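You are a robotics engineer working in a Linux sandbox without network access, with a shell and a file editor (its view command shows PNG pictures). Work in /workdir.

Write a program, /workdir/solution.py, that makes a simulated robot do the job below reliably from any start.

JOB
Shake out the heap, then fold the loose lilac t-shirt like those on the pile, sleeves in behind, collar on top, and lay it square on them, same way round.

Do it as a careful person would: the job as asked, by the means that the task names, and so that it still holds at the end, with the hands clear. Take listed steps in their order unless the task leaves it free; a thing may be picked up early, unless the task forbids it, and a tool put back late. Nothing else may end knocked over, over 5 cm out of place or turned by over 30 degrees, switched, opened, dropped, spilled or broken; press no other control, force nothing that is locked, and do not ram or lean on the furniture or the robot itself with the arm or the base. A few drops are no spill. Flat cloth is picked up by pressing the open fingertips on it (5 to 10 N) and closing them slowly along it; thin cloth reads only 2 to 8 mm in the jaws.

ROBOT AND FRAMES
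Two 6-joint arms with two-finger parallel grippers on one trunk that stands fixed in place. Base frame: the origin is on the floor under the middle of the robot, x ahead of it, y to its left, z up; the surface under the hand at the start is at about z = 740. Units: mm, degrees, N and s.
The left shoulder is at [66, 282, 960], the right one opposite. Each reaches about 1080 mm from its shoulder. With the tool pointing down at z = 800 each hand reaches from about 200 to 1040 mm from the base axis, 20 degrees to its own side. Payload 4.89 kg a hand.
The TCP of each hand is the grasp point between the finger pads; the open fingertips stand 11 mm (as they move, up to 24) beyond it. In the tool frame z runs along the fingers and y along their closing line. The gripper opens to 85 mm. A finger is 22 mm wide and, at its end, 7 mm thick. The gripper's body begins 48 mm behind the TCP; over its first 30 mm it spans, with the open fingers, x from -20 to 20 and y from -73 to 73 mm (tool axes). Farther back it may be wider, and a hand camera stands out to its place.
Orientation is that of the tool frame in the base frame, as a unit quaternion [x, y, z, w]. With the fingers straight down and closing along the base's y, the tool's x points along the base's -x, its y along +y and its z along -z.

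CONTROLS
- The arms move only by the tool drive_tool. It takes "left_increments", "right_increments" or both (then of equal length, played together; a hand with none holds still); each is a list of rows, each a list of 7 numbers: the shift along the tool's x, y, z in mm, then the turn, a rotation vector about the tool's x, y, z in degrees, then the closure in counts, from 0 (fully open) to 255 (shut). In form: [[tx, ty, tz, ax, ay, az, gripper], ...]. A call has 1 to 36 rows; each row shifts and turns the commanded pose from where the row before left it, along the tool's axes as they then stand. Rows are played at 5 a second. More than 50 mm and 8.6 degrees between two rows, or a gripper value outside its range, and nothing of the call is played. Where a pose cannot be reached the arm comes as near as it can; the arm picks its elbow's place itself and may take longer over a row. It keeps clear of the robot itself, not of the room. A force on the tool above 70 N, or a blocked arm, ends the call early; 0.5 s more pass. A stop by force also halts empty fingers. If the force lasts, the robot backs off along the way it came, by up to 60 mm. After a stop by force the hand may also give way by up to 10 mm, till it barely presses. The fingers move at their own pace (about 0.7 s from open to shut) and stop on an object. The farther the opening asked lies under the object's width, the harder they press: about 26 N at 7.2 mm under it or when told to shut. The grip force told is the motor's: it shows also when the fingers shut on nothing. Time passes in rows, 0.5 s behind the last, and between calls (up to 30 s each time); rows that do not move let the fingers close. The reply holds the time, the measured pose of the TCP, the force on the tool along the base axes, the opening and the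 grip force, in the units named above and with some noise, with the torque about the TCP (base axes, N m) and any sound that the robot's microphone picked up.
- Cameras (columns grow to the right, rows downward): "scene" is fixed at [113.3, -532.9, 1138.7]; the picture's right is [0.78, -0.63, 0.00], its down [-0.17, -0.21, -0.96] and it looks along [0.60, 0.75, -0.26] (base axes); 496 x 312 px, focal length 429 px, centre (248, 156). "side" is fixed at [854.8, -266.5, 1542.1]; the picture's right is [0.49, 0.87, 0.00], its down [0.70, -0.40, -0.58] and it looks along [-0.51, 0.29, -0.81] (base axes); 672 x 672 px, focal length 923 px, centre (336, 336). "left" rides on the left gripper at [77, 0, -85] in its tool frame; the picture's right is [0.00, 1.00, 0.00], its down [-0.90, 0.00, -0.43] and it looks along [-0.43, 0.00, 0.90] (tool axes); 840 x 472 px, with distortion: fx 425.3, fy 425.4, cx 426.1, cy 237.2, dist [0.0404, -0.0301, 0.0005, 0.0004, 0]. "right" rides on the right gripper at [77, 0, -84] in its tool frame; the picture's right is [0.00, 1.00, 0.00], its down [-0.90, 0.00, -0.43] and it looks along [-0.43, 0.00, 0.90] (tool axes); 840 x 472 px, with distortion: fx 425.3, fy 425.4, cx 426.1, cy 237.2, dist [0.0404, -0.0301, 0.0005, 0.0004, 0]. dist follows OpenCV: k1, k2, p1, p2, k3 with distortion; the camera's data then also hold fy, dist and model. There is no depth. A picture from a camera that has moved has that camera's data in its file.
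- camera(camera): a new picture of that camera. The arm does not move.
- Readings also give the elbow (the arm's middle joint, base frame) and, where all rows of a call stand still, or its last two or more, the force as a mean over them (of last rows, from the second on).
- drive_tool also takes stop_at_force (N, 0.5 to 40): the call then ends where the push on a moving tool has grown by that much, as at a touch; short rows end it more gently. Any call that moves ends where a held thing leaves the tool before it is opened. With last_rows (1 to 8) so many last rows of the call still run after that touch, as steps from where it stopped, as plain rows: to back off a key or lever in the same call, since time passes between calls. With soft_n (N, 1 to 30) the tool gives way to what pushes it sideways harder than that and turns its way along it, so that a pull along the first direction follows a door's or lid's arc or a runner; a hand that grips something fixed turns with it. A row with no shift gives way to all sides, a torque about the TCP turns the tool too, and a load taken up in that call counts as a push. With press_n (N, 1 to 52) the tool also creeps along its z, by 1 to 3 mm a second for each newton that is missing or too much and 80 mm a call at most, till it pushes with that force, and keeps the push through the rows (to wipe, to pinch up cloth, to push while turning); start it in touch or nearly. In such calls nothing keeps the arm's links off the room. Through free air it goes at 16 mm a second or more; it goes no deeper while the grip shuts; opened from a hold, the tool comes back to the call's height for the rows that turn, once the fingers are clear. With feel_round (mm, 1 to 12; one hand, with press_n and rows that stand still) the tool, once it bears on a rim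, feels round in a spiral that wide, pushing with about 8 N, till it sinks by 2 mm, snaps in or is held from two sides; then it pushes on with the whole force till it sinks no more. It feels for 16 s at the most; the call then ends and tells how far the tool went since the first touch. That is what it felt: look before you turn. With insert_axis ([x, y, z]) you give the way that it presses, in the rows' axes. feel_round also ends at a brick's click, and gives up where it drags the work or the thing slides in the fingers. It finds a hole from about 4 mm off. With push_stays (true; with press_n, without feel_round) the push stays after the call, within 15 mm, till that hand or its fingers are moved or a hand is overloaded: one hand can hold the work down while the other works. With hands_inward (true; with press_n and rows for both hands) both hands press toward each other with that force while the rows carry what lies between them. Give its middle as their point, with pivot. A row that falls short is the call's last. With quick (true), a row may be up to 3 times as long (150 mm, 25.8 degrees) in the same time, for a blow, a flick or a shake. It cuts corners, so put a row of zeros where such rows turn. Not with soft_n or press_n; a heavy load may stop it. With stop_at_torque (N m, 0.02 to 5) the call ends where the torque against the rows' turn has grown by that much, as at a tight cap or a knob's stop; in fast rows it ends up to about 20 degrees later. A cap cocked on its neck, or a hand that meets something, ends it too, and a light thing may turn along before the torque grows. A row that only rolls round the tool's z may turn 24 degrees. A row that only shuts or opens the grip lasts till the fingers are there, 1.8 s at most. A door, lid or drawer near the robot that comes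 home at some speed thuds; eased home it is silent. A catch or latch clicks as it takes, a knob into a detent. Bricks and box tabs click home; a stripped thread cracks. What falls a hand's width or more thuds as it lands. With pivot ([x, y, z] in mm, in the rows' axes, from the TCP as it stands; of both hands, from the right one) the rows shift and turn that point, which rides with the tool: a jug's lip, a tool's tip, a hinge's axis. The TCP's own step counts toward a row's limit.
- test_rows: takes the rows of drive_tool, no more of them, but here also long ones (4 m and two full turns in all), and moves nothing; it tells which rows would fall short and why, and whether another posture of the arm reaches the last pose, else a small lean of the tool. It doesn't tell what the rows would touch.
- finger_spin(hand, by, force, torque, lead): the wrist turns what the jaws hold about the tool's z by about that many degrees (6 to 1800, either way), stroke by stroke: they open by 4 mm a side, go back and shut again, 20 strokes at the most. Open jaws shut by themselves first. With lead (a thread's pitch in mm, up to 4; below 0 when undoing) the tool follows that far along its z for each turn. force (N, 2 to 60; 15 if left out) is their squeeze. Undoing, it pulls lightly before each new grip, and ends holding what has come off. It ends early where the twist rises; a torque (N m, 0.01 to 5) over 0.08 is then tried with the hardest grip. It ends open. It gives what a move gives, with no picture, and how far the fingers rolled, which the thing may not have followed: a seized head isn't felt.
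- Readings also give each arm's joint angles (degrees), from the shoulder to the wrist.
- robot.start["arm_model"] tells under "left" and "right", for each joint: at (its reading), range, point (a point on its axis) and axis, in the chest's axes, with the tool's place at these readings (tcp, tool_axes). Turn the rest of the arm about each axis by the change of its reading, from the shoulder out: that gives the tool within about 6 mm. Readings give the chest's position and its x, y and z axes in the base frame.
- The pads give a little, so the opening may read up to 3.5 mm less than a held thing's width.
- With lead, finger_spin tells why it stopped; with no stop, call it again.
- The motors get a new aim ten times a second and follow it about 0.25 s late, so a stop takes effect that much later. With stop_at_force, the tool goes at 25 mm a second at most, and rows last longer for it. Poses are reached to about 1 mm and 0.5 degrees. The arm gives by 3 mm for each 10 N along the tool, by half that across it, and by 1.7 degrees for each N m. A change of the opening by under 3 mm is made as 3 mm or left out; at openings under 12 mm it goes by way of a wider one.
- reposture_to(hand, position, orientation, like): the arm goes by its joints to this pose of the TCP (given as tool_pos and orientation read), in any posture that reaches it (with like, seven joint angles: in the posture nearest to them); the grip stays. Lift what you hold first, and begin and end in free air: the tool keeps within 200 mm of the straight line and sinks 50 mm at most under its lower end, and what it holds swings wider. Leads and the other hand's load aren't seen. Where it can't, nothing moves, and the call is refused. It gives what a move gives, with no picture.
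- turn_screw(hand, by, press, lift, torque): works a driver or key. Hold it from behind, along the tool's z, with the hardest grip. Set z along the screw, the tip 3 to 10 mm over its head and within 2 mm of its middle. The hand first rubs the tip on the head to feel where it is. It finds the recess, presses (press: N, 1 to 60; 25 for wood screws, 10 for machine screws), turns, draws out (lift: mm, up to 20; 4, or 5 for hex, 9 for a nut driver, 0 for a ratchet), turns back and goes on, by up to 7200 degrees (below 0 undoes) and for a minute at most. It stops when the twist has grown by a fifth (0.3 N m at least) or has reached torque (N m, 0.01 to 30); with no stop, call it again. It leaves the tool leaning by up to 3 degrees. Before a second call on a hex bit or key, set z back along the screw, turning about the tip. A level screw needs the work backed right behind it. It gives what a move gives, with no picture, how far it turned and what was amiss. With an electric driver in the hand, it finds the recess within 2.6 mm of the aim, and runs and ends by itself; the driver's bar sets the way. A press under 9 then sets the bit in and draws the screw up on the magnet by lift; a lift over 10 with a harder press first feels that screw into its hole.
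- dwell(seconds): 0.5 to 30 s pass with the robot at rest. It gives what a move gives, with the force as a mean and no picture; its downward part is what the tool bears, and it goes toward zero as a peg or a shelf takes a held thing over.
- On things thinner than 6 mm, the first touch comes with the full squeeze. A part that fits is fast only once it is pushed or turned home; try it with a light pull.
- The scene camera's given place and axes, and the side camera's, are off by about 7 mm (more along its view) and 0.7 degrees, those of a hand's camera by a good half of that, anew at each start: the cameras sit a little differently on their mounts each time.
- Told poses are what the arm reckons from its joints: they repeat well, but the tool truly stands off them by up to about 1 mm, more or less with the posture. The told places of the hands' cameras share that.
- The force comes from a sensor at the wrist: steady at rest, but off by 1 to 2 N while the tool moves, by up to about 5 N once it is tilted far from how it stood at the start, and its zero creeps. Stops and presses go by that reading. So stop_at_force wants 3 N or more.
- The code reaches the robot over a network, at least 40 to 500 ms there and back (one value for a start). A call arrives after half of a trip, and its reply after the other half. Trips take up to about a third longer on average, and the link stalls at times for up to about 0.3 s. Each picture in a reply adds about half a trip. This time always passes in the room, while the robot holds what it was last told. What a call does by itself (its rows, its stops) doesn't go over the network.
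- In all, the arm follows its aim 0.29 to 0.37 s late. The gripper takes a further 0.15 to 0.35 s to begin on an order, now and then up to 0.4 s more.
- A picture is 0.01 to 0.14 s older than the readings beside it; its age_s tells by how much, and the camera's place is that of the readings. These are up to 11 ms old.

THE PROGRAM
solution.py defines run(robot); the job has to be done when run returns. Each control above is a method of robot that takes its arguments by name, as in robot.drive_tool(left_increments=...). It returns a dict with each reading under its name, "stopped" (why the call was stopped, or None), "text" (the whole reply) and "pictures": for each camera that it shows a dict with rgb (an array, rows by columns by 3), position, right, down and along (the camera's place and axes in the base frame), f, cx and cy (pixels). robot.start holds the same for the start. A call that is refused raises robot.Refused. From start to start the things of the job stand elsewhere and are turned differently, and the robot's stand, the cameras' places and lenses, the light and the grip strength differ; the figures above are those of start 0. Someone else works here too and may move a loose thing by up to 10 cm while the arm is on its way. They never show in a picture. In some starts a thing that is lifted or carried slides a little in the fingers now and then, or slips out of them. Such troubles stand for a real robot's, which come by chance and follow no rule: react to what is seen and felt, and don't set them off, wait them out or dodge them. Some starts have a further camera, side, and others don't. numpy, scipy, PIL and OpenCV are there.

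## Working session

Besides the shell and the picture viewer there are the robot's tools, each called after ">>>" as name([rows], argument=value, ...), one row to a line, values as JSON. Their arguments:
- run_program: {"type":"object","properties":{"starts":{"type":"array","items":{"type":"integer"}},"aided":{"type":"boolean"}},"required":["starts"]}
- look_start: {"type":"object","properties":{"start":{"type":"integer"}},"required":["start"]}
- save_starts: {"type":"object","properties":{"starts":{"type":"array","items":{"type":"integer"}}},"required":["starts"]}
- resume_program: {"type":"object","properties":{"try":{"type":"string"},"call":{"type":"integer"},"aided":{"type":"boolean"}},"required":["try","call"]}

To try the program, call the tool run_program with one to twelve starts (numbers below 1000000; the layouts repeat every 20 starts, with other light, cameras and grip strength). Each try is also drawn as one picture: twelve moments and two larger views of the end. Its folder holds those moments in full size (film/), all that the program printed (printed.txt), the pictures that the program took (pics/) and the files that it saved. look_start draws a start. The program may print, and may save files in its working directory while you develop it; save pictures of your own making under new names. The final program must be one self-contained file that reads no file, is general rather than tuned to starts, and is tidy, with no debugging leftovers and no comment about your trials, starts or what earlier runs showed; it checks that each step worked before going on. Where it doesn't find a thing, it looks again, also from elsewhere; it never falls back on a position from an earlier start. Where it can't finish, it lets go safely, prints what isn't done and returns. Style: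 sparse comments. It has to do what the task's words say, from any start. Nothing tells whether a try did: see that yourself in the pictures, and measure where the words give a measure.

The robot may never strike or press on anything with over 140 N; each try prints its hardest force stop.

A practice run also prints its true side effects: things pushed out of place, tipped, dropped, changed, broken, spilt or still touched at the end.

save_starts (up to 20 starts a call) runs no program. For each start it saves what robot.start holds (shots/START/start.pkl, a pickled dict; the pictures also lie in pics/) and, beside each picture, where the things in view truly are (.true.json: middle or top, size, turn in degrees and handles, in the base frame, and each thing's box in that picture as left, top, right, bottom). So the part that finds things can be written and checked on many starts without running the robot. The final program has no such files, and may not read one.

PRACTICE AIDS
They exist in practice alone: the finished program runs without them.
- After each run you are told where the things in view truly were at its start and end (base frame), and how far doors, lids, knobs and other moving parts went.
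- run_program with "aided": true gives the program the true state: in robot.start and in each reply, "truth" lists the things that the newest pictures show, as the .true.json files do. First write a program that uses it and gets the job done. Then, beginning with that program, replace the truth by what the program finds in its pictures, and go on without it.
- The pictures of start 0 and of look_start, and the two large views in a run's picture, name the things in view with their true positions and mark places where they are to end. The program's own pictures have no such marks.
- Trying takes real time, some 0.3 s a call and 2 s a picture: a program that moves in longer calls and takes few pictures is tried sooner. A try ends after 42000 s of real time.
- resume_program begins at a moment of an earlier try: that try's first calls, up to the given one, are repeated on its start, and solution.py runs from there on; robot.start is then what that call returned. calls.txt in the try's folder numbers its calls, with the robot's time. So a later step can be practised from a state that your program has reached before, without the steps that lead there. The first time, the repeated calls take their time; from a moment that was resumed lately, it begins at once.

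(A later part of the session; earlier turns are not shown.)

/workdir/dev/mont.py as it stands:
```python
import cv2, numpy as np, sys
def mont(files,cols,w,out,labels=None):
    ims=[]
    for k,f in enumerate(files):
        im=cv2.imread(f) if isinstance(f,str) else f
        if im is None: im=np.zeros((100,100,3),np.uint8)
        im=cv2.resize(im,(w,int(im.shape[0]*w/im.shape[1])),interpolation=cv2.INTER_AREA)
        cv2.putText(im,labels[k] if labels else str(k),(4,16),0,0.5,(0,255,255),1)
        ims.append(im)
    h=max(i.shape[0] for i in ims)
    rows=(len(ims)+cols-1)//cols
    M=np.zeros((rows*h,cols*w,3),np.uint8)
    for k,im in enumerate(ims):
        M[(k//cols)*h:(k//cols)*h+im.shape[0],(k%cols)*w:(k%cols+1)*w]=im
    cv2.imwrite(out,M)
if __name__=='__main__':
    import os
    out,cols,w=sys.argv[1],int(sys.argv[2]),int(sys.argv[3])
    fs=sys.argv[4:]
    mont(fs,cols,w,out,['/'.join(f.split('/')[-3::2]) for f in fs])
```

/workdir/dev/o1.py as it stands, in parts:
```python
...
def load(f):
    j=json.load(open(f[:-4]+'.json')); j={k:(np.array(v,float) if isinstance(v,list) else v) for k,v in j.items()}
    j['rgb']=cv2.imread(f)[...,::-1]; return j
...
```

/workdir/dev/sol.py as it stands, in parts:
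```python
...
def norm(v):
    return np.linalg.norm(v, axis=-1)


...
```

View /workdir/runs/011_start0/film.png

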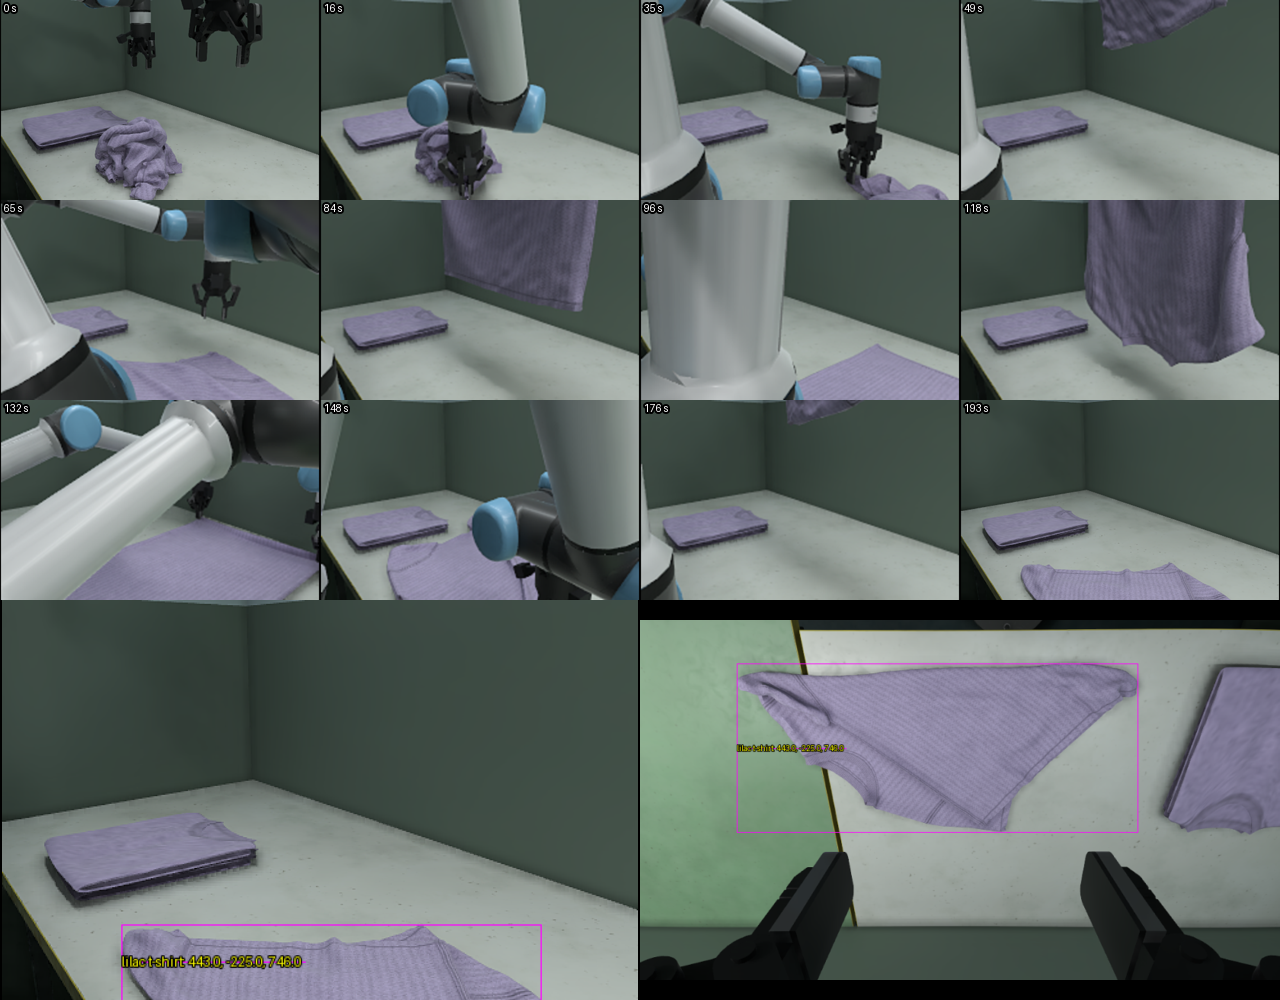

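```bash
cd /workdir/dev; python3 - <<'E'
import json,numpy as np,glob
for run,fs in (('011_start0',['060_left','061_right','064_left','065_right','082_left','083_right','109_left','110_right']),('011_start16',None)):
    if fs is None: fs=sorted(f.split('/')[-1][:-4] for f in glob.glob(f'/workdir/runs/{run}/pics/*.png'))[4:]
    for f in fs:
        j=json.load(open(f'/workdir/runs/{run}/pics/{f}.json'))
        r,d,a=[np.array(j[k]) for k in ('right','down','along')]
        z=0.902*a-0.431*d; x=-0.431*a-0.902*d
        p=np.array(j['position'])-77*x+85*z
        print(run,f,'tcp',p.round(),'z',z.round(2),'y',r.round(2))
E
ls ../runs/011_start0/film ../runs/011_start16/film; cat ../runs/011_start0/pics/082_left.json | head -40 | tr '\n' ' '; python3 mont.py m.png 3 600 ../runs/011_start0/pics/082_left.png ../runs/011_start0/pics/083_right.png ../runs/011_start0/film/*08* ../runs/011_start16/pics/08[0-9]_*.png
```

```text
011_start0 060_left tcp [ 349.  446. 1345.] z [ 0.  0. -1.] y [0. 1. 0.]
011_start0 061_right tcp [ 350. -292. 1344.] z [-0.    0.01 -1.  ] y [0.   1.   0.01]
011_start0 064_left tcp [828. -46. 893.] z [ 0.11 -0.04 -0.99] y [ 0.99 -0.01  0.11]
011_start0 065_right tcp [ 826. -488.  913.] z [-0.   -0.01 -1.  ] y [-1. -0.  0.]
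011_start0 082_left tcp [ 348.  445. 1345.] z [ 0.01 -0.   -1.  ] y [-0.  1. -0.]
011_start0 083_right tcp [ 349.  -38. 1344.] z [-0.  0. -1.] y [-0.  1.  0.]
011_start0 109_left tcp [ 346.  445. 1345.] z [ 0.  0. -1.] y [0. 1. 0.]
011_start0 110_right tcp [ 347. -159. 1342.] z [ 0. -0. -1.] y [ 0.  1. -0.]
011_start16 002_left tcp [ 352.  380. 1344.] z [-0.  0. -1.] y [0. 1. 0.]
011_start16 003_right tcp [ 351. -150. 1344.] z [ 0.  0. -1.] y [0. 1. 0.]
011_start16 006_left tcp [ 506.  467. 1345.] z [-0.  0. -1.] y [0. 1. 0.]
011_start16 007_right tcp [ 507.  -80. 1345.] z [-0.  0. -1.] y [-0.  1.  0.]
011_start16 019_left tcp [ 556.  -39. 1204.] z [ 0. -0. -1.] y [ 0.  1. -0.]
011_start16 035_left tcp [ 510.  468. 1344.] z [-0.  0. -1.] y [-0.  1.  0.]
011_start16 036_right tcp [ 511. -108. 1342.] z [-0.   -0.01 -1.  ] y [ 0.01  1.   -0.01]
011_start16 039_left tcp [822.  22. 892.] z [-0.    0.01 -1.  ] y [ 0.6  -0.8  -0.01]
011_start16 040_right tcp [ 491. -514.  911.] z [-0.  0. -1.] y [-0.92 -0.39 -0.  ]
011_start16 061_left tcp [ 511.  467. 1345.] z [ 0.    0.01 -1.  ] y [0.01 1.   0.01]
011_start16 062_right tcp [ 506. -241. 1344.] z [ 0.01  0.   -1.  ] y [0. 1. 0.]
011_start16 064_left tcp [940.  17. 889.] z [ 0.4  -0.12 -0.91] y [ 0.29  0.96 -0.  ]
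011_start16 065_right tcp [ 936. -428.  913.] z [ 0.06 -0.01 -1.  ] y [-1.    0.   -0.06]
011_start16 081_left tcp [ 507.  472. 1342.] z [ 0.   -0.01 -1.  ] y [-0.    1.   -0.01]
011_start16 082_right tcp [ 506.  -29. 1341.] z [ 0.05  0.02 -1.  ] y [0.   1.   0.02]
011_start16 085_left tcp [1031.  213.  884.] z [ 0.54 -0.04 -0.84] y [0.09 1.   0.01]
011_start16 086_right tcp [531. 229. 827.] z [ 0.37  0.37 -0.85] y [-0.71  0.7  -0.01]
011_start16 092_left tcp [1031.  213.  891.] z [ 0.54 -0.04 -0.84] y [0.09 1.   0.01]
011_start16 093_right tcp [531. 228. 828.] z [ 0.37  0.37 -0.85] y [-0.71  0.7  -0.01]
011_start16 116_left tcp [ 558.  -39. 1203.] z [-0.  0. -1.] y [0. 1. 0.]
011_start16 130_left tcp [ 512.  469. 1344.] z [-0.01 -0.   -1.  ] y [ 0.  1. -0.]
011_start16 131_right tcp [ 509. -239. 1343.] z [-0.  0. -1.] y [0. 1. 0.]
../runs/011_start0/film:
00_0s.png
01_16s.png
02_35s.png
03_49s.png
04_65s.png
05_84s.png
06_96s.png
07_118s.png
08_132s.png
09_148s.png
10_176s.png
11_193s.png

../runs/011_start16/film:
00_0s.png
01_18s.png
02_32s.png
03_50s.png
04_72s.png
05_84s.png
06_100s.png
07_112s.png
08_138s.png
09_165s.png
10_184s.png
11_212s.png
{"position": [270.1, 444.9, 1429.9], "right": [-0.0005, 1.0, -0.0017], "down": [0.8996, 0.0012, 0.4367], "along": [0.4367, -0.0013, -0.8996], "f": 425.3, "cx": 426.1, "cy": 237.2, "fy": 425.4, "dist": [0.0404, -0.0301, 0.0005, 0.0004, 0], "model": "radial", "age_s": 0.071}
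```

View /workdir/dev/m.png

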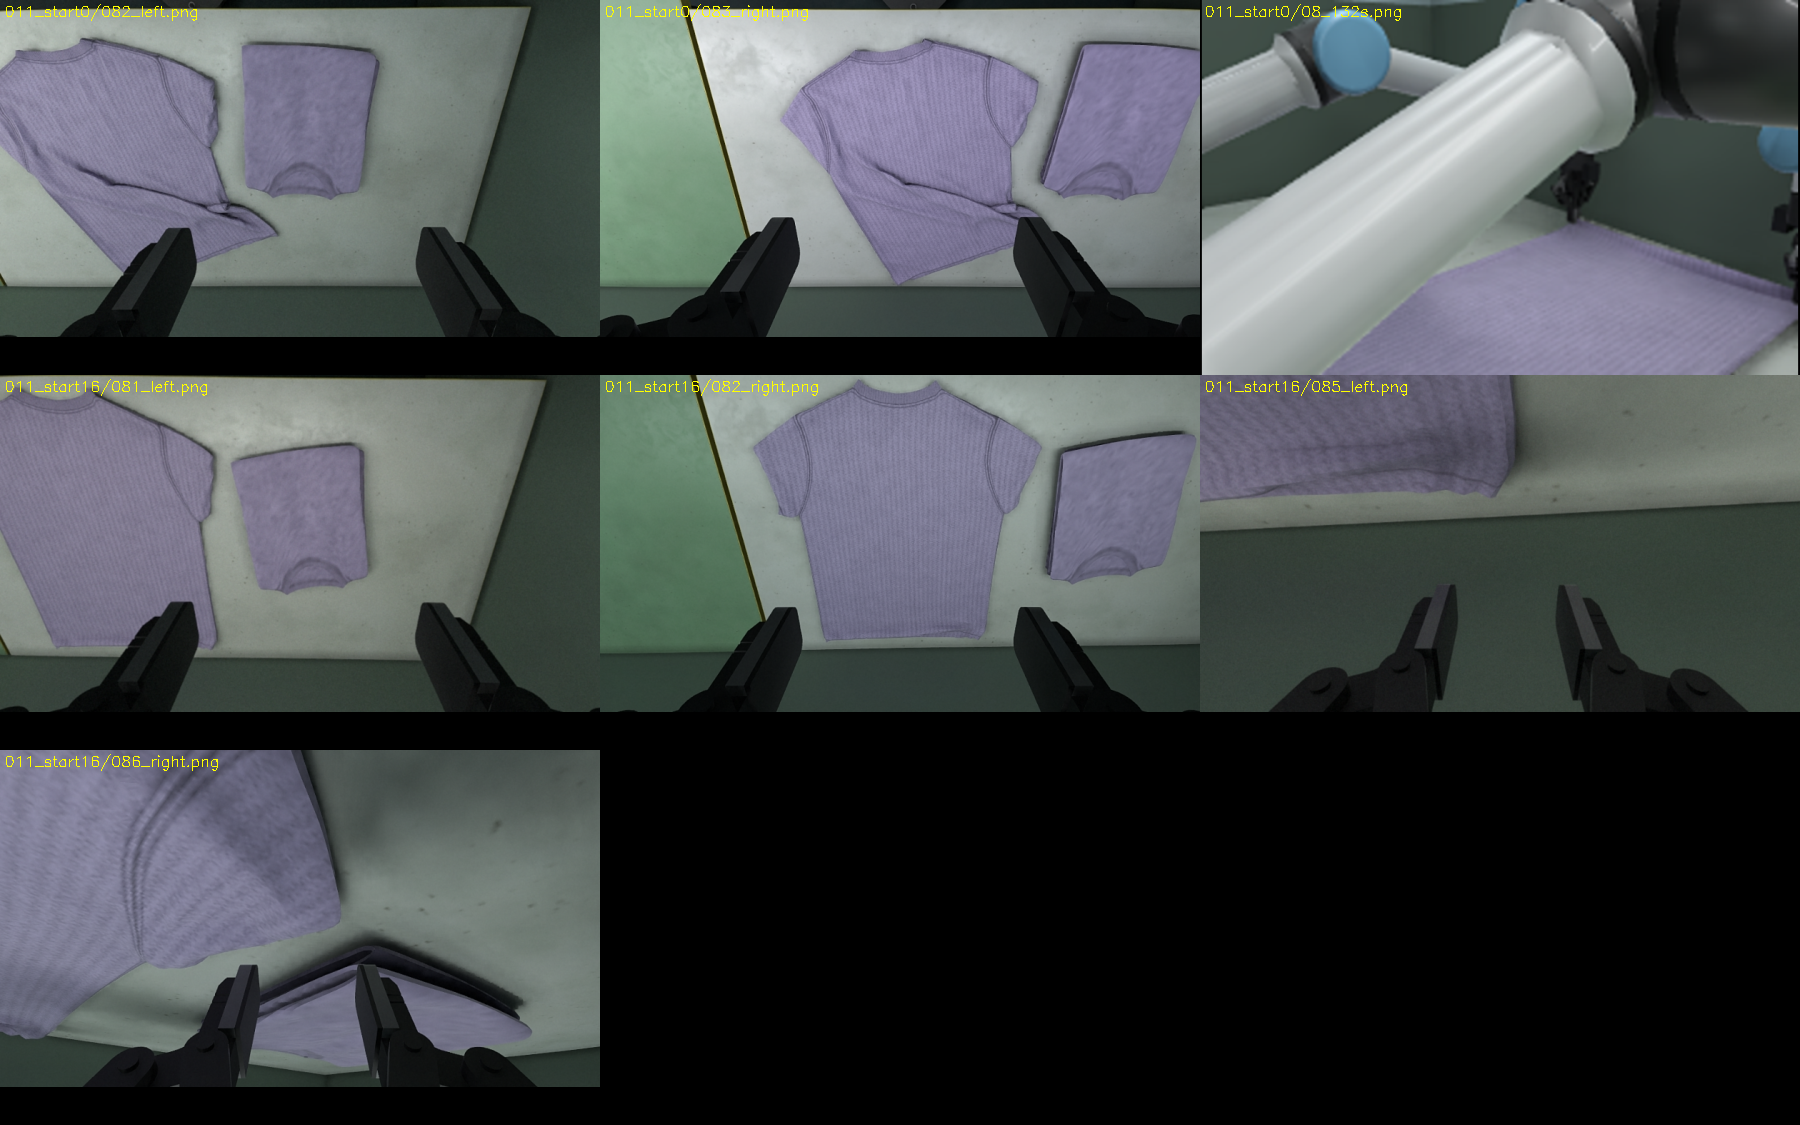

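```bash
cd /workdir/runs; for s in 0 1 4 7 13 16; do echo == $s; cat 008_start$s/printed.txt | cut -c1-200; ls 008_start$s | tr '\n' ' '; done; cat ../dev/x1.py; grep -n "let_go(" ../dev/c_job_007.py; python3 - <<'E'
import pickle
st=pickle.load(open('/workdir/shots/0/start.pkl','rb'))
for h in ('left',):
    print(st['arm_model'][h])
E
cat ../dev/kin.py
```

```text
== 0
real start 1798454176.7272632 0.0
low t6.7 r33 [445.9 -67.  747.9] 50.4 0.1 [0.5 1.3 0.3] None
pressed t8.6 r101 [446.3 -67.1 740. ] 51.1 1.3 [-0.2 -0.4  6.4] None
closed C t12.4 r268 [446.  -66.8 744.1] 6.4 16.1 [0.9 1.5 5.6] None
    clock: 12.4 / left_tool_pos: [347.9, 447.9, 1344.4] / left_orientation: [0.0, 1.0, -0.001, -0.006] / left_contact_force: [-0.3, 0.3, 0.0] / left_torque: [-0.03, -0.04, 0.0] / left_finger_gap: 85.2
dragged t14.2 r337 [ 416.7 -134.3  751.4] 6.0 15.1 [ 0.8  1.2 -0.1] None
opened t15.8 r398 [ 416.6 -134.2  751.5] 50.4 0.0 [ 0.5  0.8 -0.1] None
low t17.1 r426 [ 417.3 -134.1  745.6] 50.4 0.1 [-0.3  0.9  0. ] None
pressed t19.9 r490 [ 417.1 -133.5  738.4] 49.6 2.7 [-3.   0.7 11.1] None
closed E t26.5 r751 [ 417.1 -133.9  742.8] 6.8 13.3 [-0.8  1.   3.5] None
    clock: 26.5 / left_tool_pos: [347.7, 448.0, 1344.5] / left_orientation: [0.0, 1.0, -0.001, -0.006] / left_contact_force: [0.6, 0.0, -0.3] / left_torque: [0.0, 0.06, 0.0] / left_finger_gap: 85.2 / 
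dragged t28.2 r814 [ 388.1 -197.6  748. ] 6.8 13.4 [ 0.   1.3 -0.1] None
opened t30.5 r937 [ 388.  -197.7  747.8] 50.0 0.0 [-0.2  1.3 -0.6] None
low t31.7 r1027 [ 389.3 -197.9  744.9] 50.0 0.0 [-0.6  0.7  0. ] None
pressed t33.6 r1216 [ 389.  -198.5  736.9] 51.1 2.3 [-1.  -1.3 12.7] None
closed A t35.6 r1437 [ 389.7 -198.   740.5] 4.8 25.2 [-0.5 -0.4  1.6] stopped in row 1 (right hand): the force on the tool passed its limit at 70 N (the readings are from after the stop); the commande
    clock: 35.6 / left_tool_pos: [348.0, 448.0, 1344.4] / left_orientation: [0.0, 1.0, -0.001, -0.006] / left_contact_force: [0.2, 0.3, -0.6] / left_mean force: [0.57, 0.28, -0.6] / left_torque: [-0.0
dragged t37.2 r1610 [ 360.2 -261.9  754.2] 4.8 25.8 [ 0.3  1.6 -0.4] None
opened t39.1 r1781 [ 360.1 -261.8  754. ] 50.4 0.0 [-0.3  1.3 -0.3] None
heap t42.1 r1913 [515.5  53.8 790.4] 50.4 0.0 [-0.4  1.4  0.4] None
heap press t43.9 r2081 [515.3  53.3 776.2] 50.4 0.3 [0.4 1.3 0. ] None
heap press t45.8 r2257 [515.5  53.7 766.9] 50.4 0.0 [-0.4  1.   1. ] None
heap press t47.6 r2412 [515.6  53.6 760.7] 50.4 0.5 [-0.3  1.6  2.4] None
real end 1798456588.4360566
calls.txt film film.png pics printed.txt solution.py == 1
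real start 1798454177.2794957 0.0
low t9.6 r38 [441.9 -75.  748.7] 50.3 0.0 [0.1 1.  0.7] None
pressed t11.6 r102 [442.3 -74.9 739. ] 50.3 1.7 [-1.  -0.6  7.7] None
closed E t18.3 r367 [441.9 -74.  742.4] 6.2 13.5 [0.5 1.7 6.7] None
    clock: 18.3 / left_tool_pos: [348.9, 337.3, 1344.2] / left_orientation: [0.0, 1.0, 0.0, 0.001] / left_contact_force: [-0.7, 0.1, -0.3] / left_torque: [-0.01, -0.11, 0.0] / left_finger_gap: 85.0 / 
dragged t20.1 r436 [ 406.7 -137.   748.7] 6.2 13.6 [0.3 0.9 0.1] None
opened t21.8 r485 [ 406.7 -136.9  748.7] 49.9 0.0 [ 0.6  1.1 -0.1] None
low t23.1 r512 [ 406.8 -135.3  745.1] 49.9 0.1 [0.1 0.9 0.5] None
pressed t25.1 r569 [ 406.2 -135.   738. ] 50.7 2.7 [-1.6 -0.6  9.4] None
closed A t28.5 r689 [ 406.9 -135.1  741.3] 4.3 45.1 [-2.2  0.3  8.5] None
    clock: 28.5 / left_tool_pos: [348.8, 337.3, 1344.2] / left_orientation: [0.0, 1.0, 0.0, 0.001] / left_contact_force: [-1.0, 0.1, -0.3] / left_mean force: [-0.71, -0.22, -0.24] / left_torque: [-0.0
dragged t30.2 r751 [ 370.4 -195.7  748.2] 4.3 45.2 [0.1 1.7 0.8] None
opened t32.0 r809 [ 370.3 -195.7  748.1] 49.9 0.1 [-0.1  1.   0.1] None
low t33.6 r841 [ 370.4 -196.2  744.9] 49.9 0.0 [0.6 0.7 0.5] None
pressed t35.5 r931 [ 370.  -196.   737.7] 50.7 2.8 [-1.8  0.2 11.4] None
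closed D t40.0 r1411 [ 370.8 -195.5  741.1] 3.1 44.6 [-3.6  1.5 27.6] None
    clock: 40.0 / left_tool_pos: [348.7, 337.3, 1344.2] / left_orientation: [0.0, 1.0, 0.0, 0.0] / left_contact_force: [-0.2, 0.3, -1.1] / left_torque: [-0.05, -0.03, 0.0] / left_finger_gap: 85.0 / le
dragged t41.7 r1598 [ 334.3 -256.2  748.9] 3.1 44.6 [0.3 1.  0.4] None
opened t43.5 r1739 [ 334.5 -255.9  748.9] 49.9 0.1 [0.1 0.8 0.4] None
real end 1798455916.2621508
calls.txt film film.png pics printed.txt solution.py == 4
real start 1798454174.1931386 0.0
low t9.3 r65 [446.7 -66.  747.8] 50.4 0.0 [-0.8  0.8  0.7] None
pressed t11.1 r126 [447.3 -65.9 739.1] 51.1 2.5 [-1.  -1.1 10.2] None
closed A t16.9 r393 [449.5 -65.3 742.4] 8.0 13.4 [ 1.3 -0.5 18.7] None
    clock: 16.9 / left_tool_pos: [348.7, 512.0, 1343.9] / left_orientation: [0.0, 1.0, 0.0, 0.0] / left_contact_force: [-0.2, -0.1, 0.1] / left_mean force: [0.01, -0.19, 0.25] / left_torque: [0.02, -0
dragged t18.5 r463 [ 412.5 -129.7  747.8] 6.6 8.8 [0.3 1.  1. ] None
opened t20.8 r541 [ 412.6 -129.8  747.3] 50.0 0.1 [ 0.3  0.9 -0.9] None
low t22.0 r562 [ 415.2 -128.8  744.4] 50.0 0.0 [ 0.   0.4 -1.1] None
pressed t23.8 r613 [ 414.7 -128.6  737.6] 51.1 2.2 [-0.9  1.4  8.4] None
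closed B t26.8 r723 [ 415.4 -128.7  741.6] 5.9 26.1 [1.3 1.1 7.6] None
    clock: 26.8 / left_tool_pos: [348.6, 512.0, 1344.0] / left_orientation: [-0.001, 1.0, 0.0, 0.0] / left_contact_force: [-0.3, 0.0, 0.3] / left_torque: [0.0, -0.03, -0.01] / left_finger_gap: 85.0 / 
dragged t28.4 r777 [ 382.3 -191.5  747.9] 5.9 26.3 [ 0.3  1.  -0.5] None
opened t29.9 r833 [ 382.2 -191.6  747.5] 49.7 0.0 [-0.3  0.8 -0.4] None
low t31.1 r867 [ 384.  -191.3  745.3] 49.7 0.0 [ 0.5  0.7 -0.5] None
pressed t32.9 r1021 [ 384.  -191.5  736.7] 50.4 2.3 [-1.6 -1.  11.6] None
pics printed.txt solution.py == 7
real start 1798454176.2947803 0.0
low t8.9 r57 [640.6  -5.  752.4] 51.3 2.1 [-1.1  0.  10.6] None
pressed t10.7 r141 [640.1  -4.7 753.6] 50.8 1.5 [ 0.  -0.4  7.5] None
closed D t14.1 r333 [640.9  -5.6 755.9] 11.5 25.3 [-0.5 -1.8  9.1] None
    clock: 14.1 / left_tool_pos: [401.4, 537.6, 1344.4] / left_orientation: [0.001, 1.0, 0.0, 0.0] / left_contact_force: [1.4, -0.2, 0.5] / left_torque: [0.05, 0.21, 0.0] / left_finger_gap: 85.1 / lef
dragged t15.7 r421 [672.1 -66.1 752.6] 10.3 22.5 [-1.1  2.4  5.6] None
opened t19.2 r578 [673.9 -65.7 753.1] 50.4 0.1 [0.7 0.3 0.6] None
low t20.6 r629 [672.  -66.3 741.7] 50.8 0.5 [-0.6 -0.1  2.2] None
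pressed t22.4 r711 [671.8 -66.1 739.7] 50.8 1.4 [-0.5 -0.2  7.4] None
closed F t25.9 r880 [671.6 -66.  743.2] 10.8 24.9 [-1.2 -0.5  6.8] None
    clock: 25.9 / left_tool_pos: [401.6, 537.6, 1344.4] / left_orientation: [0.001, 1.0, 0.0, 0.0] / left_contact_force: [1.4, -0.4, 0.4] / left_torque: [0.06, 0.22, 0.0] / left_finger_gap: 85.1 / lef
dragged t27.5 r1090 [ 704.3 -129.7  751.5] 10.8 24.3 [0.  1.4 0.9] None
opened t28.9 r1286 [ 704.4 -129.9  751.3] 49.7 0.0 [0.4 0.6 0.1] None
low t30.2 r1437 [ 704.3 -129.6  744.8] 49.7 0.1 [0.  0.3 0. ] None
pressed t32.0 r1614 [ 705.2 -129.   738.3] 50.4 1.9 [0.1 1.4 7.6] None
closed B t35.6 r2036 [ 706.  -128.4  742.3] 9.9 25.7 [ 1.9  1.6 13.8] None
    clock: 35.6 / left_tool_pos: [401.4, 537.7, 1344.4] / left_orientation: [0.001, 1.0, 0.0, 0.0] / left_contact_force: [0.4, -0.4, -0.2] / left_torque: [0.08, 0.07, 0.0] / left_finger_gap: 85.1 / le
dragged t37.2 r2198 [ 734.3 -192.9  747.4] 9.9 24.3 [-0.1  0.5  0.5] None
opened t38.7 r2371 [ 734.4 -192.8  747.5] 49.9 0.0 [0.1 0.1 0.6] None
real end 1798456547.2365503
calls.txt film film.png pics printed.txt solution.py == 13
real start 1798454177.220684 0.0
low t9.3 r70 [448.3 -76.9 747.9] 50.5 0.1 [-0.5 -0.9  0.2] None
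pressed t11.2 r133 [447.9 -76.7 740.1] 50.5 0.1 [-0.6  0.1  1.5] None
closed F t17.1 r362 [448.3 -76.1 742.5] 6.8 10.3 [-0.3  1.5  7. ] None
    clock: 17.1 / left_tool_pos: [350.2, 501.1, 1344.4] / left_orientation: [0.001, 1.0, 0.001, -0.005] / left_contact_force: [-1.0, 0.4, -0.9] / left_torque: [-0.05, -0.13, -0.01] / left_finger_gap: 
dragged t18.7 r431 [ 418.2 -142.3  751.5] 6.5 9.6 [ 0.  -0.4  0.4] None
opened t20.3 r479 [ 418.5 -142.5  752. ] 50.2 0.1 [ 0.  -0.6  0.2] None
low t21.6 r513 [ 418.7 -141.5  745.3] 50.2 0.0 [-0.4 -0.1  1. ] None
pressed t23.4 r572 [ 418.5 -141.   737.9] 51.3 1.4 [-1.3 -0.6  8.6] None
closed C t32.1 r860 [ 419.1 -141.   741.9] 8.4 3.3 [-1.7 -0.4  7.3] None
    clock: 32.1 / left_tool_pos: [350.1, 501.1, 1344.4] / left_orientation: [0.001, 1.0, 0.001, -0.005] / left_contact_force: [-0.2, 0.3, -0.7] / left_torque: [-0.03, -0.01, 0.01] / left_finger_gap: 8
dragged t33.8 r1033 [ 389.  -205.6  751.8] 4.9 23.0 [0.2 0.5 0.2] None
opened t35.4 r1216 [ 389.5 -205.6  751.5] 50.5 0.0 [-0.7 -0.2  0.1] None
low t36.6 r1316 [ 389.7 -205.9  745.7] 50.5 0.1 [0.4 0.3 0.8] None
pressed t38.5 r1438 [ 389.6 -205.8  737.1] 50.9 0.9 [ 0.4 -1.4  6.4] None
closed E t41.4 r1624 [ 388.7 -205.5  740.6] 3.4 25.6 [-5.2  0.8 17.3] None
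    clock: 41.4 / left_tool_pos: [350.0, 501.0, 1345.0] / left_orientation: [0.001, 1.0, 0.001, -0.005] / left_contact_force: [-0.3, 0.2, -1.2] / left_torque: [-0.03, -0.04, 0.01] / left_finger_gap: 8
dragged t43.0 r1756 [ 361.  -269.1  749.2] 3.4 26.2 [ 0.4 -0.1  1. ] None
opened t44.7 r1928 [ 361.1 -269.2  749.2] 50.2 0.0 [ 0.5 -0.3  1.3] None
real end 1798456105.3016331
calls.txt film film.png pics printed.txt solution.py == 16
real start 1798454177.5418973 0.0
low t8.2 r53 [750.9   2.1 752. ] 50.8 1.3 [ 0.  -0.7  7.7] None
pressed t10.0 r139 [751.    1.9 752. ] 50.8 1.6 [-0.1 -0.1  8.3] None
closed B t13.5 r327 [751.5   1.  753.8] 8.3 26.7 [-0.3 -0.9  8.9] None
    clock: 13.5 / left_tool_pos: [504.8, 467.5, 1345.2] / left_orientation: [0.001, 1.0, 0.0, 0.0] / left_contact_force: [0.3, 0.4, -0.1] / left_torque: [-0.06, 0.03, 0.01] / left_finger_gap: 85.2 / l
dragged t15.1 r410 [783.  -59.5 750.6] 8.0 25.9 [-0.4  1.7  3.5] None
opened t17.6 r498 [784.2 -58.7 748.5] 50.3 0.0 [0.8 0.5 0.5] None
low t18.7 r549 [784.  -61.5 745.5] 50.3 0.4 [0.4 0.  0.8] None
pressed t20.5 r621 [784.4 -61.2 741.5] 50.8 1.4 [-0.7  0.   7.6] None
closed D t23.8 r772 [784.5 -60.9 744.7] 8.3 27.0 [-0.9 -0.9 10.3] None
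    clock: 23.8 / left_tool_pos: [504.6, 467.5, 1345.3] / left_orientation: [0.001, 1.0, 0.0, 0.0] / left_contact_force: [0.1, 0.3, 0.0] / left_torque: [-0.03, 0.01, 0.02] / left_finger_gap: 85.2 / le
dragged t25.4 r846 [ 816.  -122.8  749.3] 8.0 26.2 [-0.5  1.5  0.9] None
opened t27.0 r978 [ 816.1 -122.8  748.9] 50.3 0.0 [0.1 1.  0.2] None
low t28.1 r1096 [ 817.6 -121.6  745.5] 50.3 0.0 [0.8 1.  0.4] None
pressed t29.9 r1317 [ 817.7 -121.4  739. ] 50.8 0.9 [0.3 0.5 6.6] None
closed F t32.7 r1680 [ 817.7 -121.8  742.6] 8.0 22.6 [-0.3 -0.2  5.9] None
    clock: 32.7 / left_tool_pos: [504.8, 467.6, 1345.2] / left_orientation: [0.001, 1.0, 0.0, 0.0] / left_contact_force: [0.1, -0.1, 0.4] / left_torque: [0.02, 0.03, 0.01] / left_finger_gap: 85.2 / le
dragged t34.3 r1857 [ 849.7 -184.   751.1] 8.0 22.3 [-0.1  1.5  0.4] None
opened t35.8 r2011 [ 849.7 -184.   750.9] 50.0 0.0 [0.2 1.2 0.4] None
heap t38.8 r2065 [683.7  77.  788.9] 50.0 0.0 [0.9 0.7 1.1] None
heap press t40.6 r2071 [683.8  76.9 773.8] 50.0 0.1 [0.5 0.5 0.8] None
heap press t42.3 r2078 [684.   77.  760.6] 50.0 0.0 [0.1 0.  0.8] None
heap press t44.1 r2158 [684.3  77.4 746.4] 50.0 0.0 [0.7 0.3 0.7] None
real end 1798456335.6923842
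calls.txt film film.png pics printed.txt solution.py 

import time
def run(robot):
    t0 = time.time()
    print('real start', t0, robot.start['clock'], flush=True)
    if robot.start['clock'] > 1:
        robot.dwell(seconds=1); time.sleep(20); print('real end', time.time()); return
    key = int(abs(robot.start['left_tool_pos'][0]) * 10 + abs(robot.start['right_tool_pos'][1]) * 10)
    k = [10153, 9270, 9085, 9015, 8165, 8114].index(key)
    job = Job(robot); a = job.arms; job.find_places()
    points = job.survey()
    tip, inward = job.loose_end(points)
    place, yaw = job.tip_spot('right', tip, inward, inset=24)
    def log(*s):
        print('%s t%.1f r%.0f' % (' '.join(map(str, s)), a.now['clock'], time.time() - t0), a.pos('right').round(1), a.now['right_finger_gap'], a.now['right_grasp_force'], a.force('right'), a.now['stopped'], flush=True)
    def close(v, op):
        c = lambda o: round(255 * (1 - o / WIDE))
        ramp = list(np.linspace(op, 0, 7)[1:]) + [0, 0]
        if v == 'A':
            a.still(['right'], [0])
        if v == 'B':
            a.drive({'right': [[0.2 * (-1) ** i, 0, 0, 0, 0, 0, c(o)] for i, o in enumerate(ramp)]})
        if v == 'C':
            a.drive({'right': [[0.2 * (-1) ** i, 0, 0, 0, 0, 0, c(o)] for i, o in enumerate(ramp)]}, press_n=7)
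        if v == 'D':
            a.drive({'right': [[0, 0, -0.25, 0, 0, 0, c(o)] for i, o in enumerate(ramp)]})
        if v == 'E':
            a.drive({'right': [[0, 0, -0.25, 0, 0, 0, 255] for i in range(5)]})
        if v == 'F':
            a.still(['right'], [0], press_n=7)
        log('closed', v)
        print('   ', a.now['text'][:420].replace('\n', ' / '))
    order = ['ABC', 'BDF', 'CEA', 'DFB', 'EAD', 'FCE'][k]
    for n, v in enumerate(order):
        op = 50
        a.go({'right': dict(pos=at(place, 50), yaw=yaw, opening=op)}, {'right': at(place, 8 if n == 0 else 5), 'step': 45}, step=110)
        log('low')
        a.still(['right'], [op] * 5, press_n=8); log('pressed')
        close(v, op)
        place = place - inward * 70
        a.go({'right': a.pos('right') + [0, 0, 60]}, {'right': at(place, 14)}, step=48); log('dragged')
        a.still(['right'], [op]); log('opened')
    mid = points.mean(0)
    if k < 3:
        a.go({'right': at(place, 220)}, {'right': at(mid, 200)}, {'right': at(mid, 50), 'step': 45}); log('heap')
        for i in range(3):
            a.still(['right'], [50] * 5, press_n=8); log('heap press')
    print('real end', time.time())
117:    def let_go(self, hands=HANDS, opening=AJAR):
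182:            self.let_go(["right"])
209:        self.let_go()
291:        self.let_go(opening=34)
310:        self.let_go(opening=34)
364:        self.let_go(opening=34)
378:            self.let_go(list(ways), 34)
381:        self.let_go(["left"], 34)
384:        self.let_go(["right"], 34)
436:        self.let_go(opening=40)
457:        self.let_go(opening=40)
486:            self.let_go(["right"], 40)
489:        self.let_go(["left"] if short else HANDS, 40)
{'at': [-2.53, 23.36, 0.0, 84.67, 108.04, 89.99, -2.54], 'range': [[-170.0, 170.0], [-95.0, 112.0], [0.0, 0.0], [2.0, 164.0], [-66.0, 273.0], [-170.0, 170.0], [-175.0, 175.0]], 'point': [[60.0, 420.0, 0.0], [66.1, 282.1, 0.0], [66.1, 282.1, 0.0], [228.7, 420.5, 390.2], [601.1, 436.9, 268.9], [606.7, 310.1, 268.9], [706.6, 314.5, 168.9]], 'axis': [[0.0, 0.0, -1.0], [-0.0442, 0.999, 0.0], [0.0, 0.0, 0.0], [-0.0442, 0.999, 0.0], [0.0442, -0.999, 0.0], [0.999, 0.0442, 0.0002], [-0.0003, 0.0002, 1.0]], 'slides': [False, False, False, False, False, False, False], 'tcp': [706.6, 314.4, 26.8], 'tool_axes': [[-1.0, 0.0, -0.0003], [0.0, 1.0, -0.0002], [0.0003, -0.0002, -1.0]]}
import numpy as np, pickle
from scipy.spatial.transform import Rotation as Rot
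from scipy.optimize import least_squares
M=pickle.load(open('/workdir/shots/0/start.pkl','rb'))['arm_model']
IDX=[0,1,3,4,5,6]
def fk(h,q,pts=False):
    m=M[h]; R=np.eye(3); t=np.zeros(3); P=[]
    for i,j in enumerate(IDX):
        p=np.array(m['point'][j]); ax=np.array(m['axis'][j]); ax=ax/np.linalg.norm(ax)
        P.append(R@p+t+[0,0,960])
        r=Rot.from_rotvec(ax*np.radians(q[i]-m['at'][j])).as_matrix()
        t=R@(p-r@p)+t; R=R@r
    pos=R@np.array(m['tcp'])+t+[0,0,960]; A=R@np.array(m['tool_axes']).T
    return (pos,A,P) if pts else (pos,A)
def home(h): return np.array([M[h]['at'][j] for j in IDX])
def lims(h):
    r=np.array([M[h]['range'][j] for j in IDX]); return r[:,0],r[:,1]
def ik(h,pos,rot,q0=None):
    q0=home(h) if q0 is None else q0
    lo,hi=lims(h); Rm=rot.as_matrix()
    def f(q):
        p,A=fk(h,q)
        return np.r_[p-pos,Rot.from_matrix(A@Rm.T).as_rotvec(degrees=True)*5]
    s=least_squares(f,np.clip(q0,lo+1e-3,hi-1e-3),bounds=(lo,hi),max_nfev=40,xtol=1e-4)
    return s.x,np.linalg.norm(s.fun)
def track(h,way,q0=None,n=8,verbose=True):
    q=home(h) if q0 is None else q0
    p,A=fk(h,q); r=Rot.from_matrix(A)
    for P,Rr in way:
        P=np.array(P,float); worst=0; dq=0
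        v=(r.inv()*Rr).as_rotvec()
        for i in range(1,n+1):
            q2,e=ik(h,p+(P-p)*i/n,r*Rot.from_rotvec(v*i/n),q); worst=max(worst,e); dq=max(dq,np.abs(q2-q).max()); q=q2
        if verbose: print(h,P,np.round(q),'err %.0f worst %.0f dq %.0f'%(e,worst,dq))
        p,r=P,Rr
    return q
```

```bash
cd /workdir/dev; python3 mont.py m.png 3 620 ../runs/011_start16/film/08_138s.png ../runs/011_start16/film/09_165s.png ../runs/011_start16/film/07_112s.png ../runs/007_start0/film/0[789]* ../runs/007_start13/film/0[789]*
```

```text
(no output)
```

View /workdir/dev/m.png

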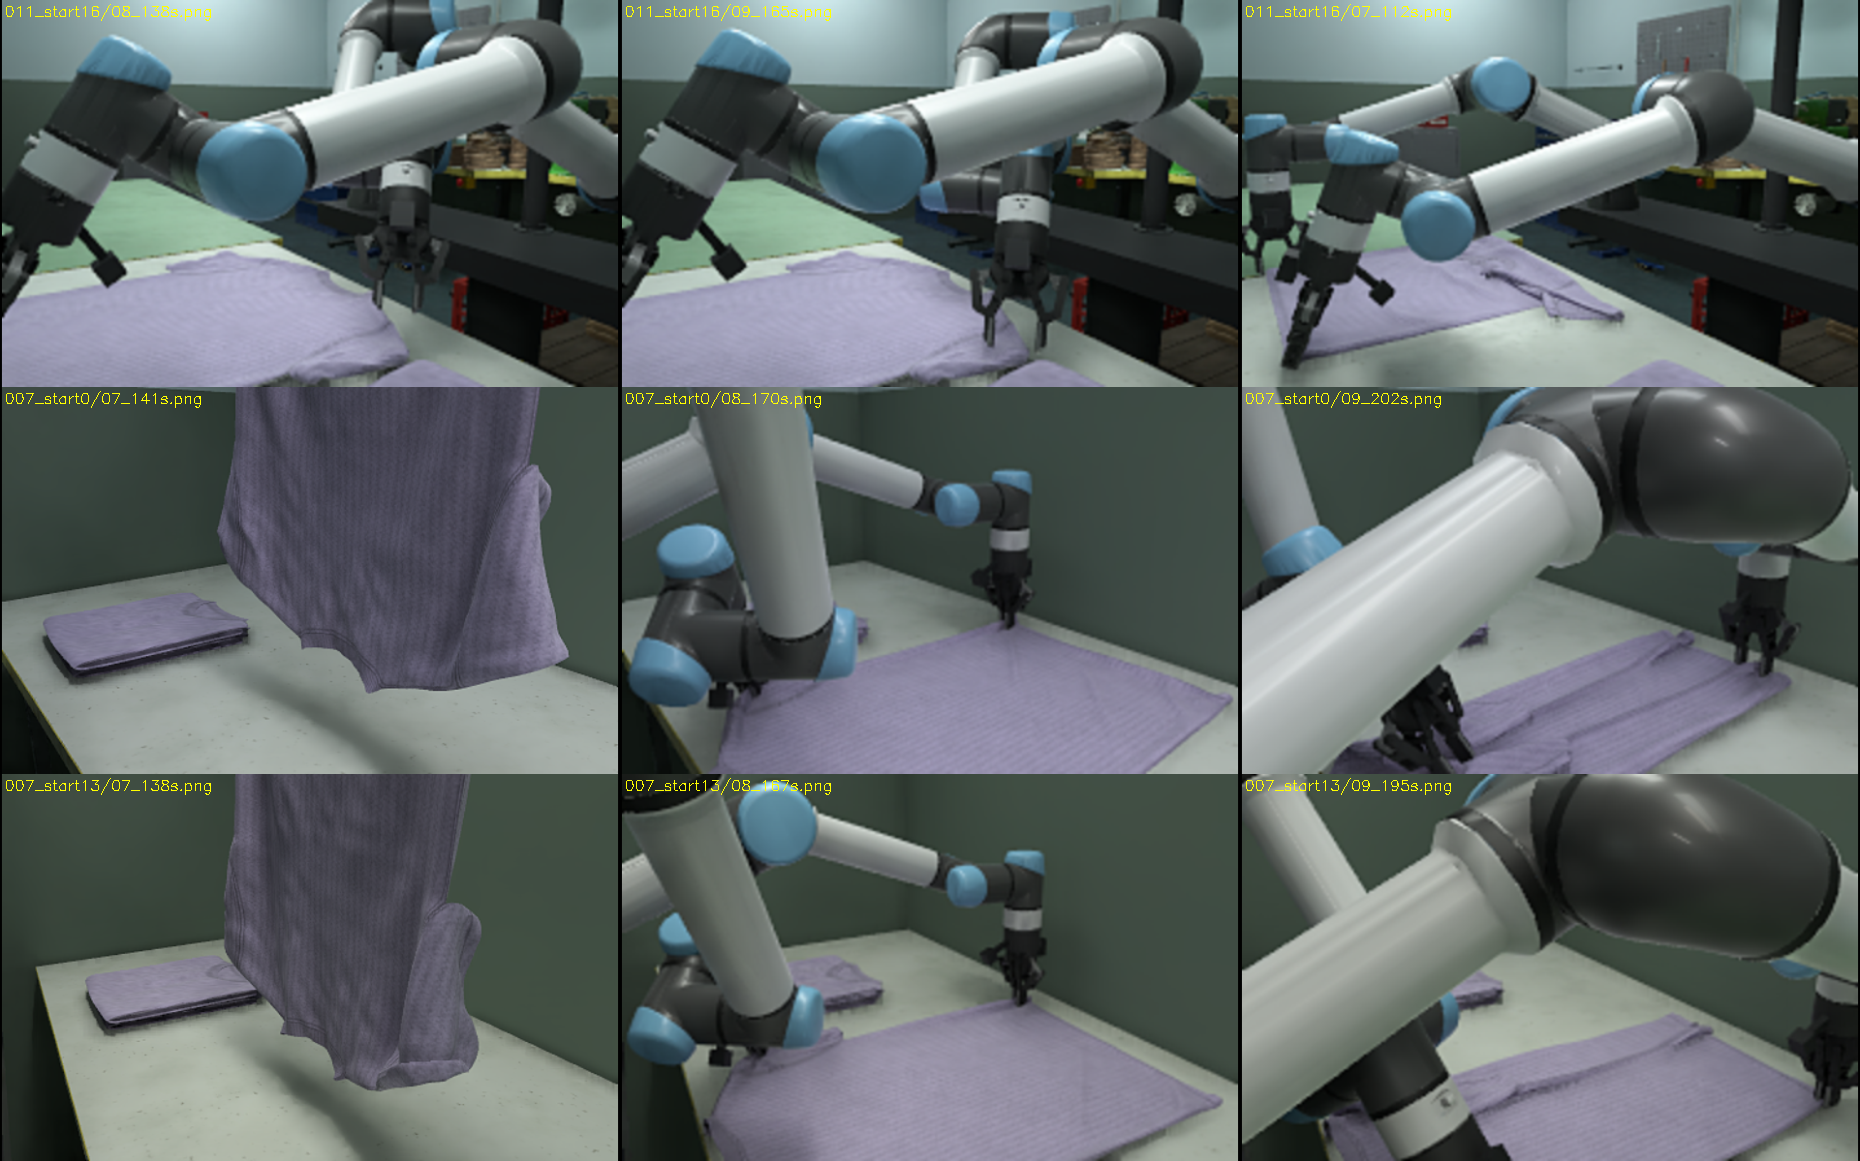

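```bash
cd /workdir/dev; cat > caps.py <<'E'
import numpy as np, json
from scipy.spatial.transform import Rotation as Rot
SIDE={'left':1,'right':-1}
def caps(h,p,R):
    """p = TCP. capsules as (a,b,r,name)"""
    b=np.array([60,420*SIDE[h],960.]); z=R[:,2]; w=p-242*z; d=w-b; r=np.hypot(*d[:2])
    a=np.arctan2(d[1],d[0])+SIDE[h]*np.arcsin(min(1,127/r)); u=np.array([np.cos(a),np.sin(a),0]); n=np.array([-u[1],u[0],0])
    e=np.cross(z,n); e/=np.linalg.norm(e); w2=w-100*e; i=-SIDE[h]*n; w1=w2-127*i; x,y=(w1-b)@u,w1[2]-960; D=min(np.hypot(x,y),816.9)
    t=np.arctan2(y,x)+np.arccos((425**2+D*D-392**2)/(2*425*D)); el=b+425*(np.cos(t)*u+[0,0,np.sin(t)])
    up=(el-b)/425; fo=(w1-el)/392
    return [(b+38*i,b+158*i,60,'sh'),(b+138*i,b+138*i+400*up,50,'upper'),(el+27*i,el+147*i,55,'elbow'),(el+7*i+10*fo,el+7*i+390*fo,38,'fore'),
      (w1-13*i,w1+127*i,40,'w1'),(w2-20*e,w,40,'w2'),(w-20*z,w+100*z,40,'w3'),(w+100*z,p-85*z,40,'body'),
      (p-60*z+45*R[:,1],p-60*z-45*R[:,1],22,'knuckle'),(p-40*z,p+12*z,14,'finger'),(p+R@[77,0,-85],p+R@[30,0,-130],22,'cam')]
def balls(C):
    out=[];names=[]
    for a,b,r,nm in C:
        for t in np.linspace(0,1,2+int(np.linalg.norm(b-a)/15)): out.append([*(a+(b-a)*t),r]); names.append(nm)
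    return np.array(out),names
def gap(L,R):
    (A,na),(B,nb)=balls(caps('left',*L)),balls(caps('right',*R))
    d=np.linalg.norm(A[:,None,:3]-B[None,:,:3],axis=2)-A[:,3:]-B[:,3]; i,j=np.unravel_index(d.argmin(),d.shape)
    return round(d.min()),na[i],nb[j]
def pose(run,f):
    j=json.load(open(f'/workdir/runs/{run}/pics/{f}.json')); r,d,a=[np.array(j[k]) for k in ('right','down','along')]
    z=0.902*a-0.431*d; x=-0.431*a-0.902*d
    return np.array(j['position'])-77*x+85*z,np.array([x,r,z]).T
if __name__=='__main__':
    print('16 blocked',gap(pose('011_start16','085_left'),pose('011_start16','086_right')),gap(pose('011_start16','092_left'),pose('011_start16','093_right')))
    for run,l,r,dz in (('007_start0','084_left','085_right',0),('007_start0','101_left','100_right',0),('007_start13','087_left','088_right',0),('007_start13','101_left','100_right',0),('007_start4','116_left','117_right',0),('007_start4','130_left','129_right',0),('007_start7','180_left','181_right',0)):
        L,R=pose(run,l),pose(run,r); low=lambda P:(P[0]-[0,0,P[0][2]+24*P[1][2,2]-744],P[1])
        print(run,l,L[0].round(),R[0].round(),gap(L,R),gap(low(L),low(R)))
E
python3 caps.py; grep -n "def fold_sides" -A42 c_job_007.py | head -70
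```

```text
16 blocked (40, 'elbow', 'w3') (41, 'elbow', 'w3')
007_start0 084_left [886. 183. 889.] [355. 209. 891.] (46, 'upper', 'w3') (87, 'upper', 'w3')
007_start0 101_left [ 356. -232.  939.] [ 856. -227.  926.] (17, 'w3', 'upper') (61, 'w3', 'upper')
007_start13 087_left [896. 190. 893.] [357. 233. 890.] (27, 'upper', 'w3') (68, 'upper', 'w3')
007_start13 101_left [ 362. -288.  890.] [ 898. -238.  892.] (-6, 'w3', 'upper') (37, 'w3', 'upper')
007_start4 116_left [895. 191. 896.] [353. 214. 890.] (42, 'upper', 'w3') (82, 'upper', 'w3')
007_start4 130_left [ 377. -240.  926.] [ 910. -243.  898.] (12, 'w3', 'upper') (59, 'w3', 'upper')
007_start7 180_left [896. 230. 937.] [417. 252. 888.] (50, 'upper', 'w3') (83, 'upper', 'w3')
386:    def fold_sides(self, frame, length, edges):
387-        half = self.pile.width / 2 + 3
388-        if True:
389-            self.fold_side(frame, length, edges, "left", (half, half))
390-            edges = extents(frame.local(self.survey(frame.point(350)[1], 6)))
391-            self.note("half", edges[2][::10].round(), edges[1][::10].round())
392-            first = np.polyval(line_through(edges[0][15:-8], edges[2][15:-8]), [self.top_at, length - 24])
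393-            self.fold_side(frame, length, edges, "right", np.clip(2 * half - first, half - 30, half + 30))
394-        for tidy in (True, False):
395-            points = self.survey(frame.point(350)[1], 8)
396-            frame = centre_line(points, frame, 60, length - 60)
397-            edges = extents(frame.local(points))
398-            tips = {h: self.widest(edges, h, 0, length + 50) for h in HANDS}
399-            self.note("strip", tips, (edges[2][::12]).round(), (edges[1][::12]).round())
400-            tips = {h: (min(ahead, edges[0][-1] - 20), out) for h, (ahead, out) in tips.items() if out > half + 22}
401-            if not tips or not tidy:
402-                break
403-            self.turn_in(frame, tips, half - 6)
404-        return frame
405-
406-    def shoulder_spots(self, frame, points, sense, inset):
407-        """Pinches across the shoulder seam, by the corners of the end that sense points to."""
408-        local = frame.local(points) * [sense, 1]
409-        end = local[:, 0].max()
410-        ahead, low, high = extents(local)
411-        part = (ahead > end - 110) & (ahead < end - 55)
412-        spots = {}
413-        for h, out in zip(HANDS, (np.median(high[part]) - 28, np.median(low[part]) + 28)):
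414-            edge = np.percentile(local[np.abs(local[:, 1] - out) < 10, 0], 99.5)
415-            spots[h] = frame.point(sense * (edge - inset), out), frame.angle - 90 * SIDE[h]
416-        return spots, sense * end
417-
418-    def fold_across(self, frame):
419-        """Lifts the shoulders and lays them on the hem."""
420-        points = GRID[self.shirt]
421-        spots, collar = self.shoulder_spots(frame, points, -1, self.shoulder_inset)
422-        hem = np.percentile(frame.local(points)[:, 0], 99)
423-        self.pinch(spots, self.shoulder_opening, thickness=8)
424-        left, right = (self.arms.pos(h) for h in HANDS)
425-        hands = Frame((left + right)[:2] / 2, frame.angle)
426-        width, start = abs((left - right)[:2] @ frame.axes[1]), frame.local(hands.origin)[0]
427-        beyond = 2 * (self.pile.length + 9) + 12 - (hem - collar)
428-        top = self.pile.length + 9 - (start - collar)
```

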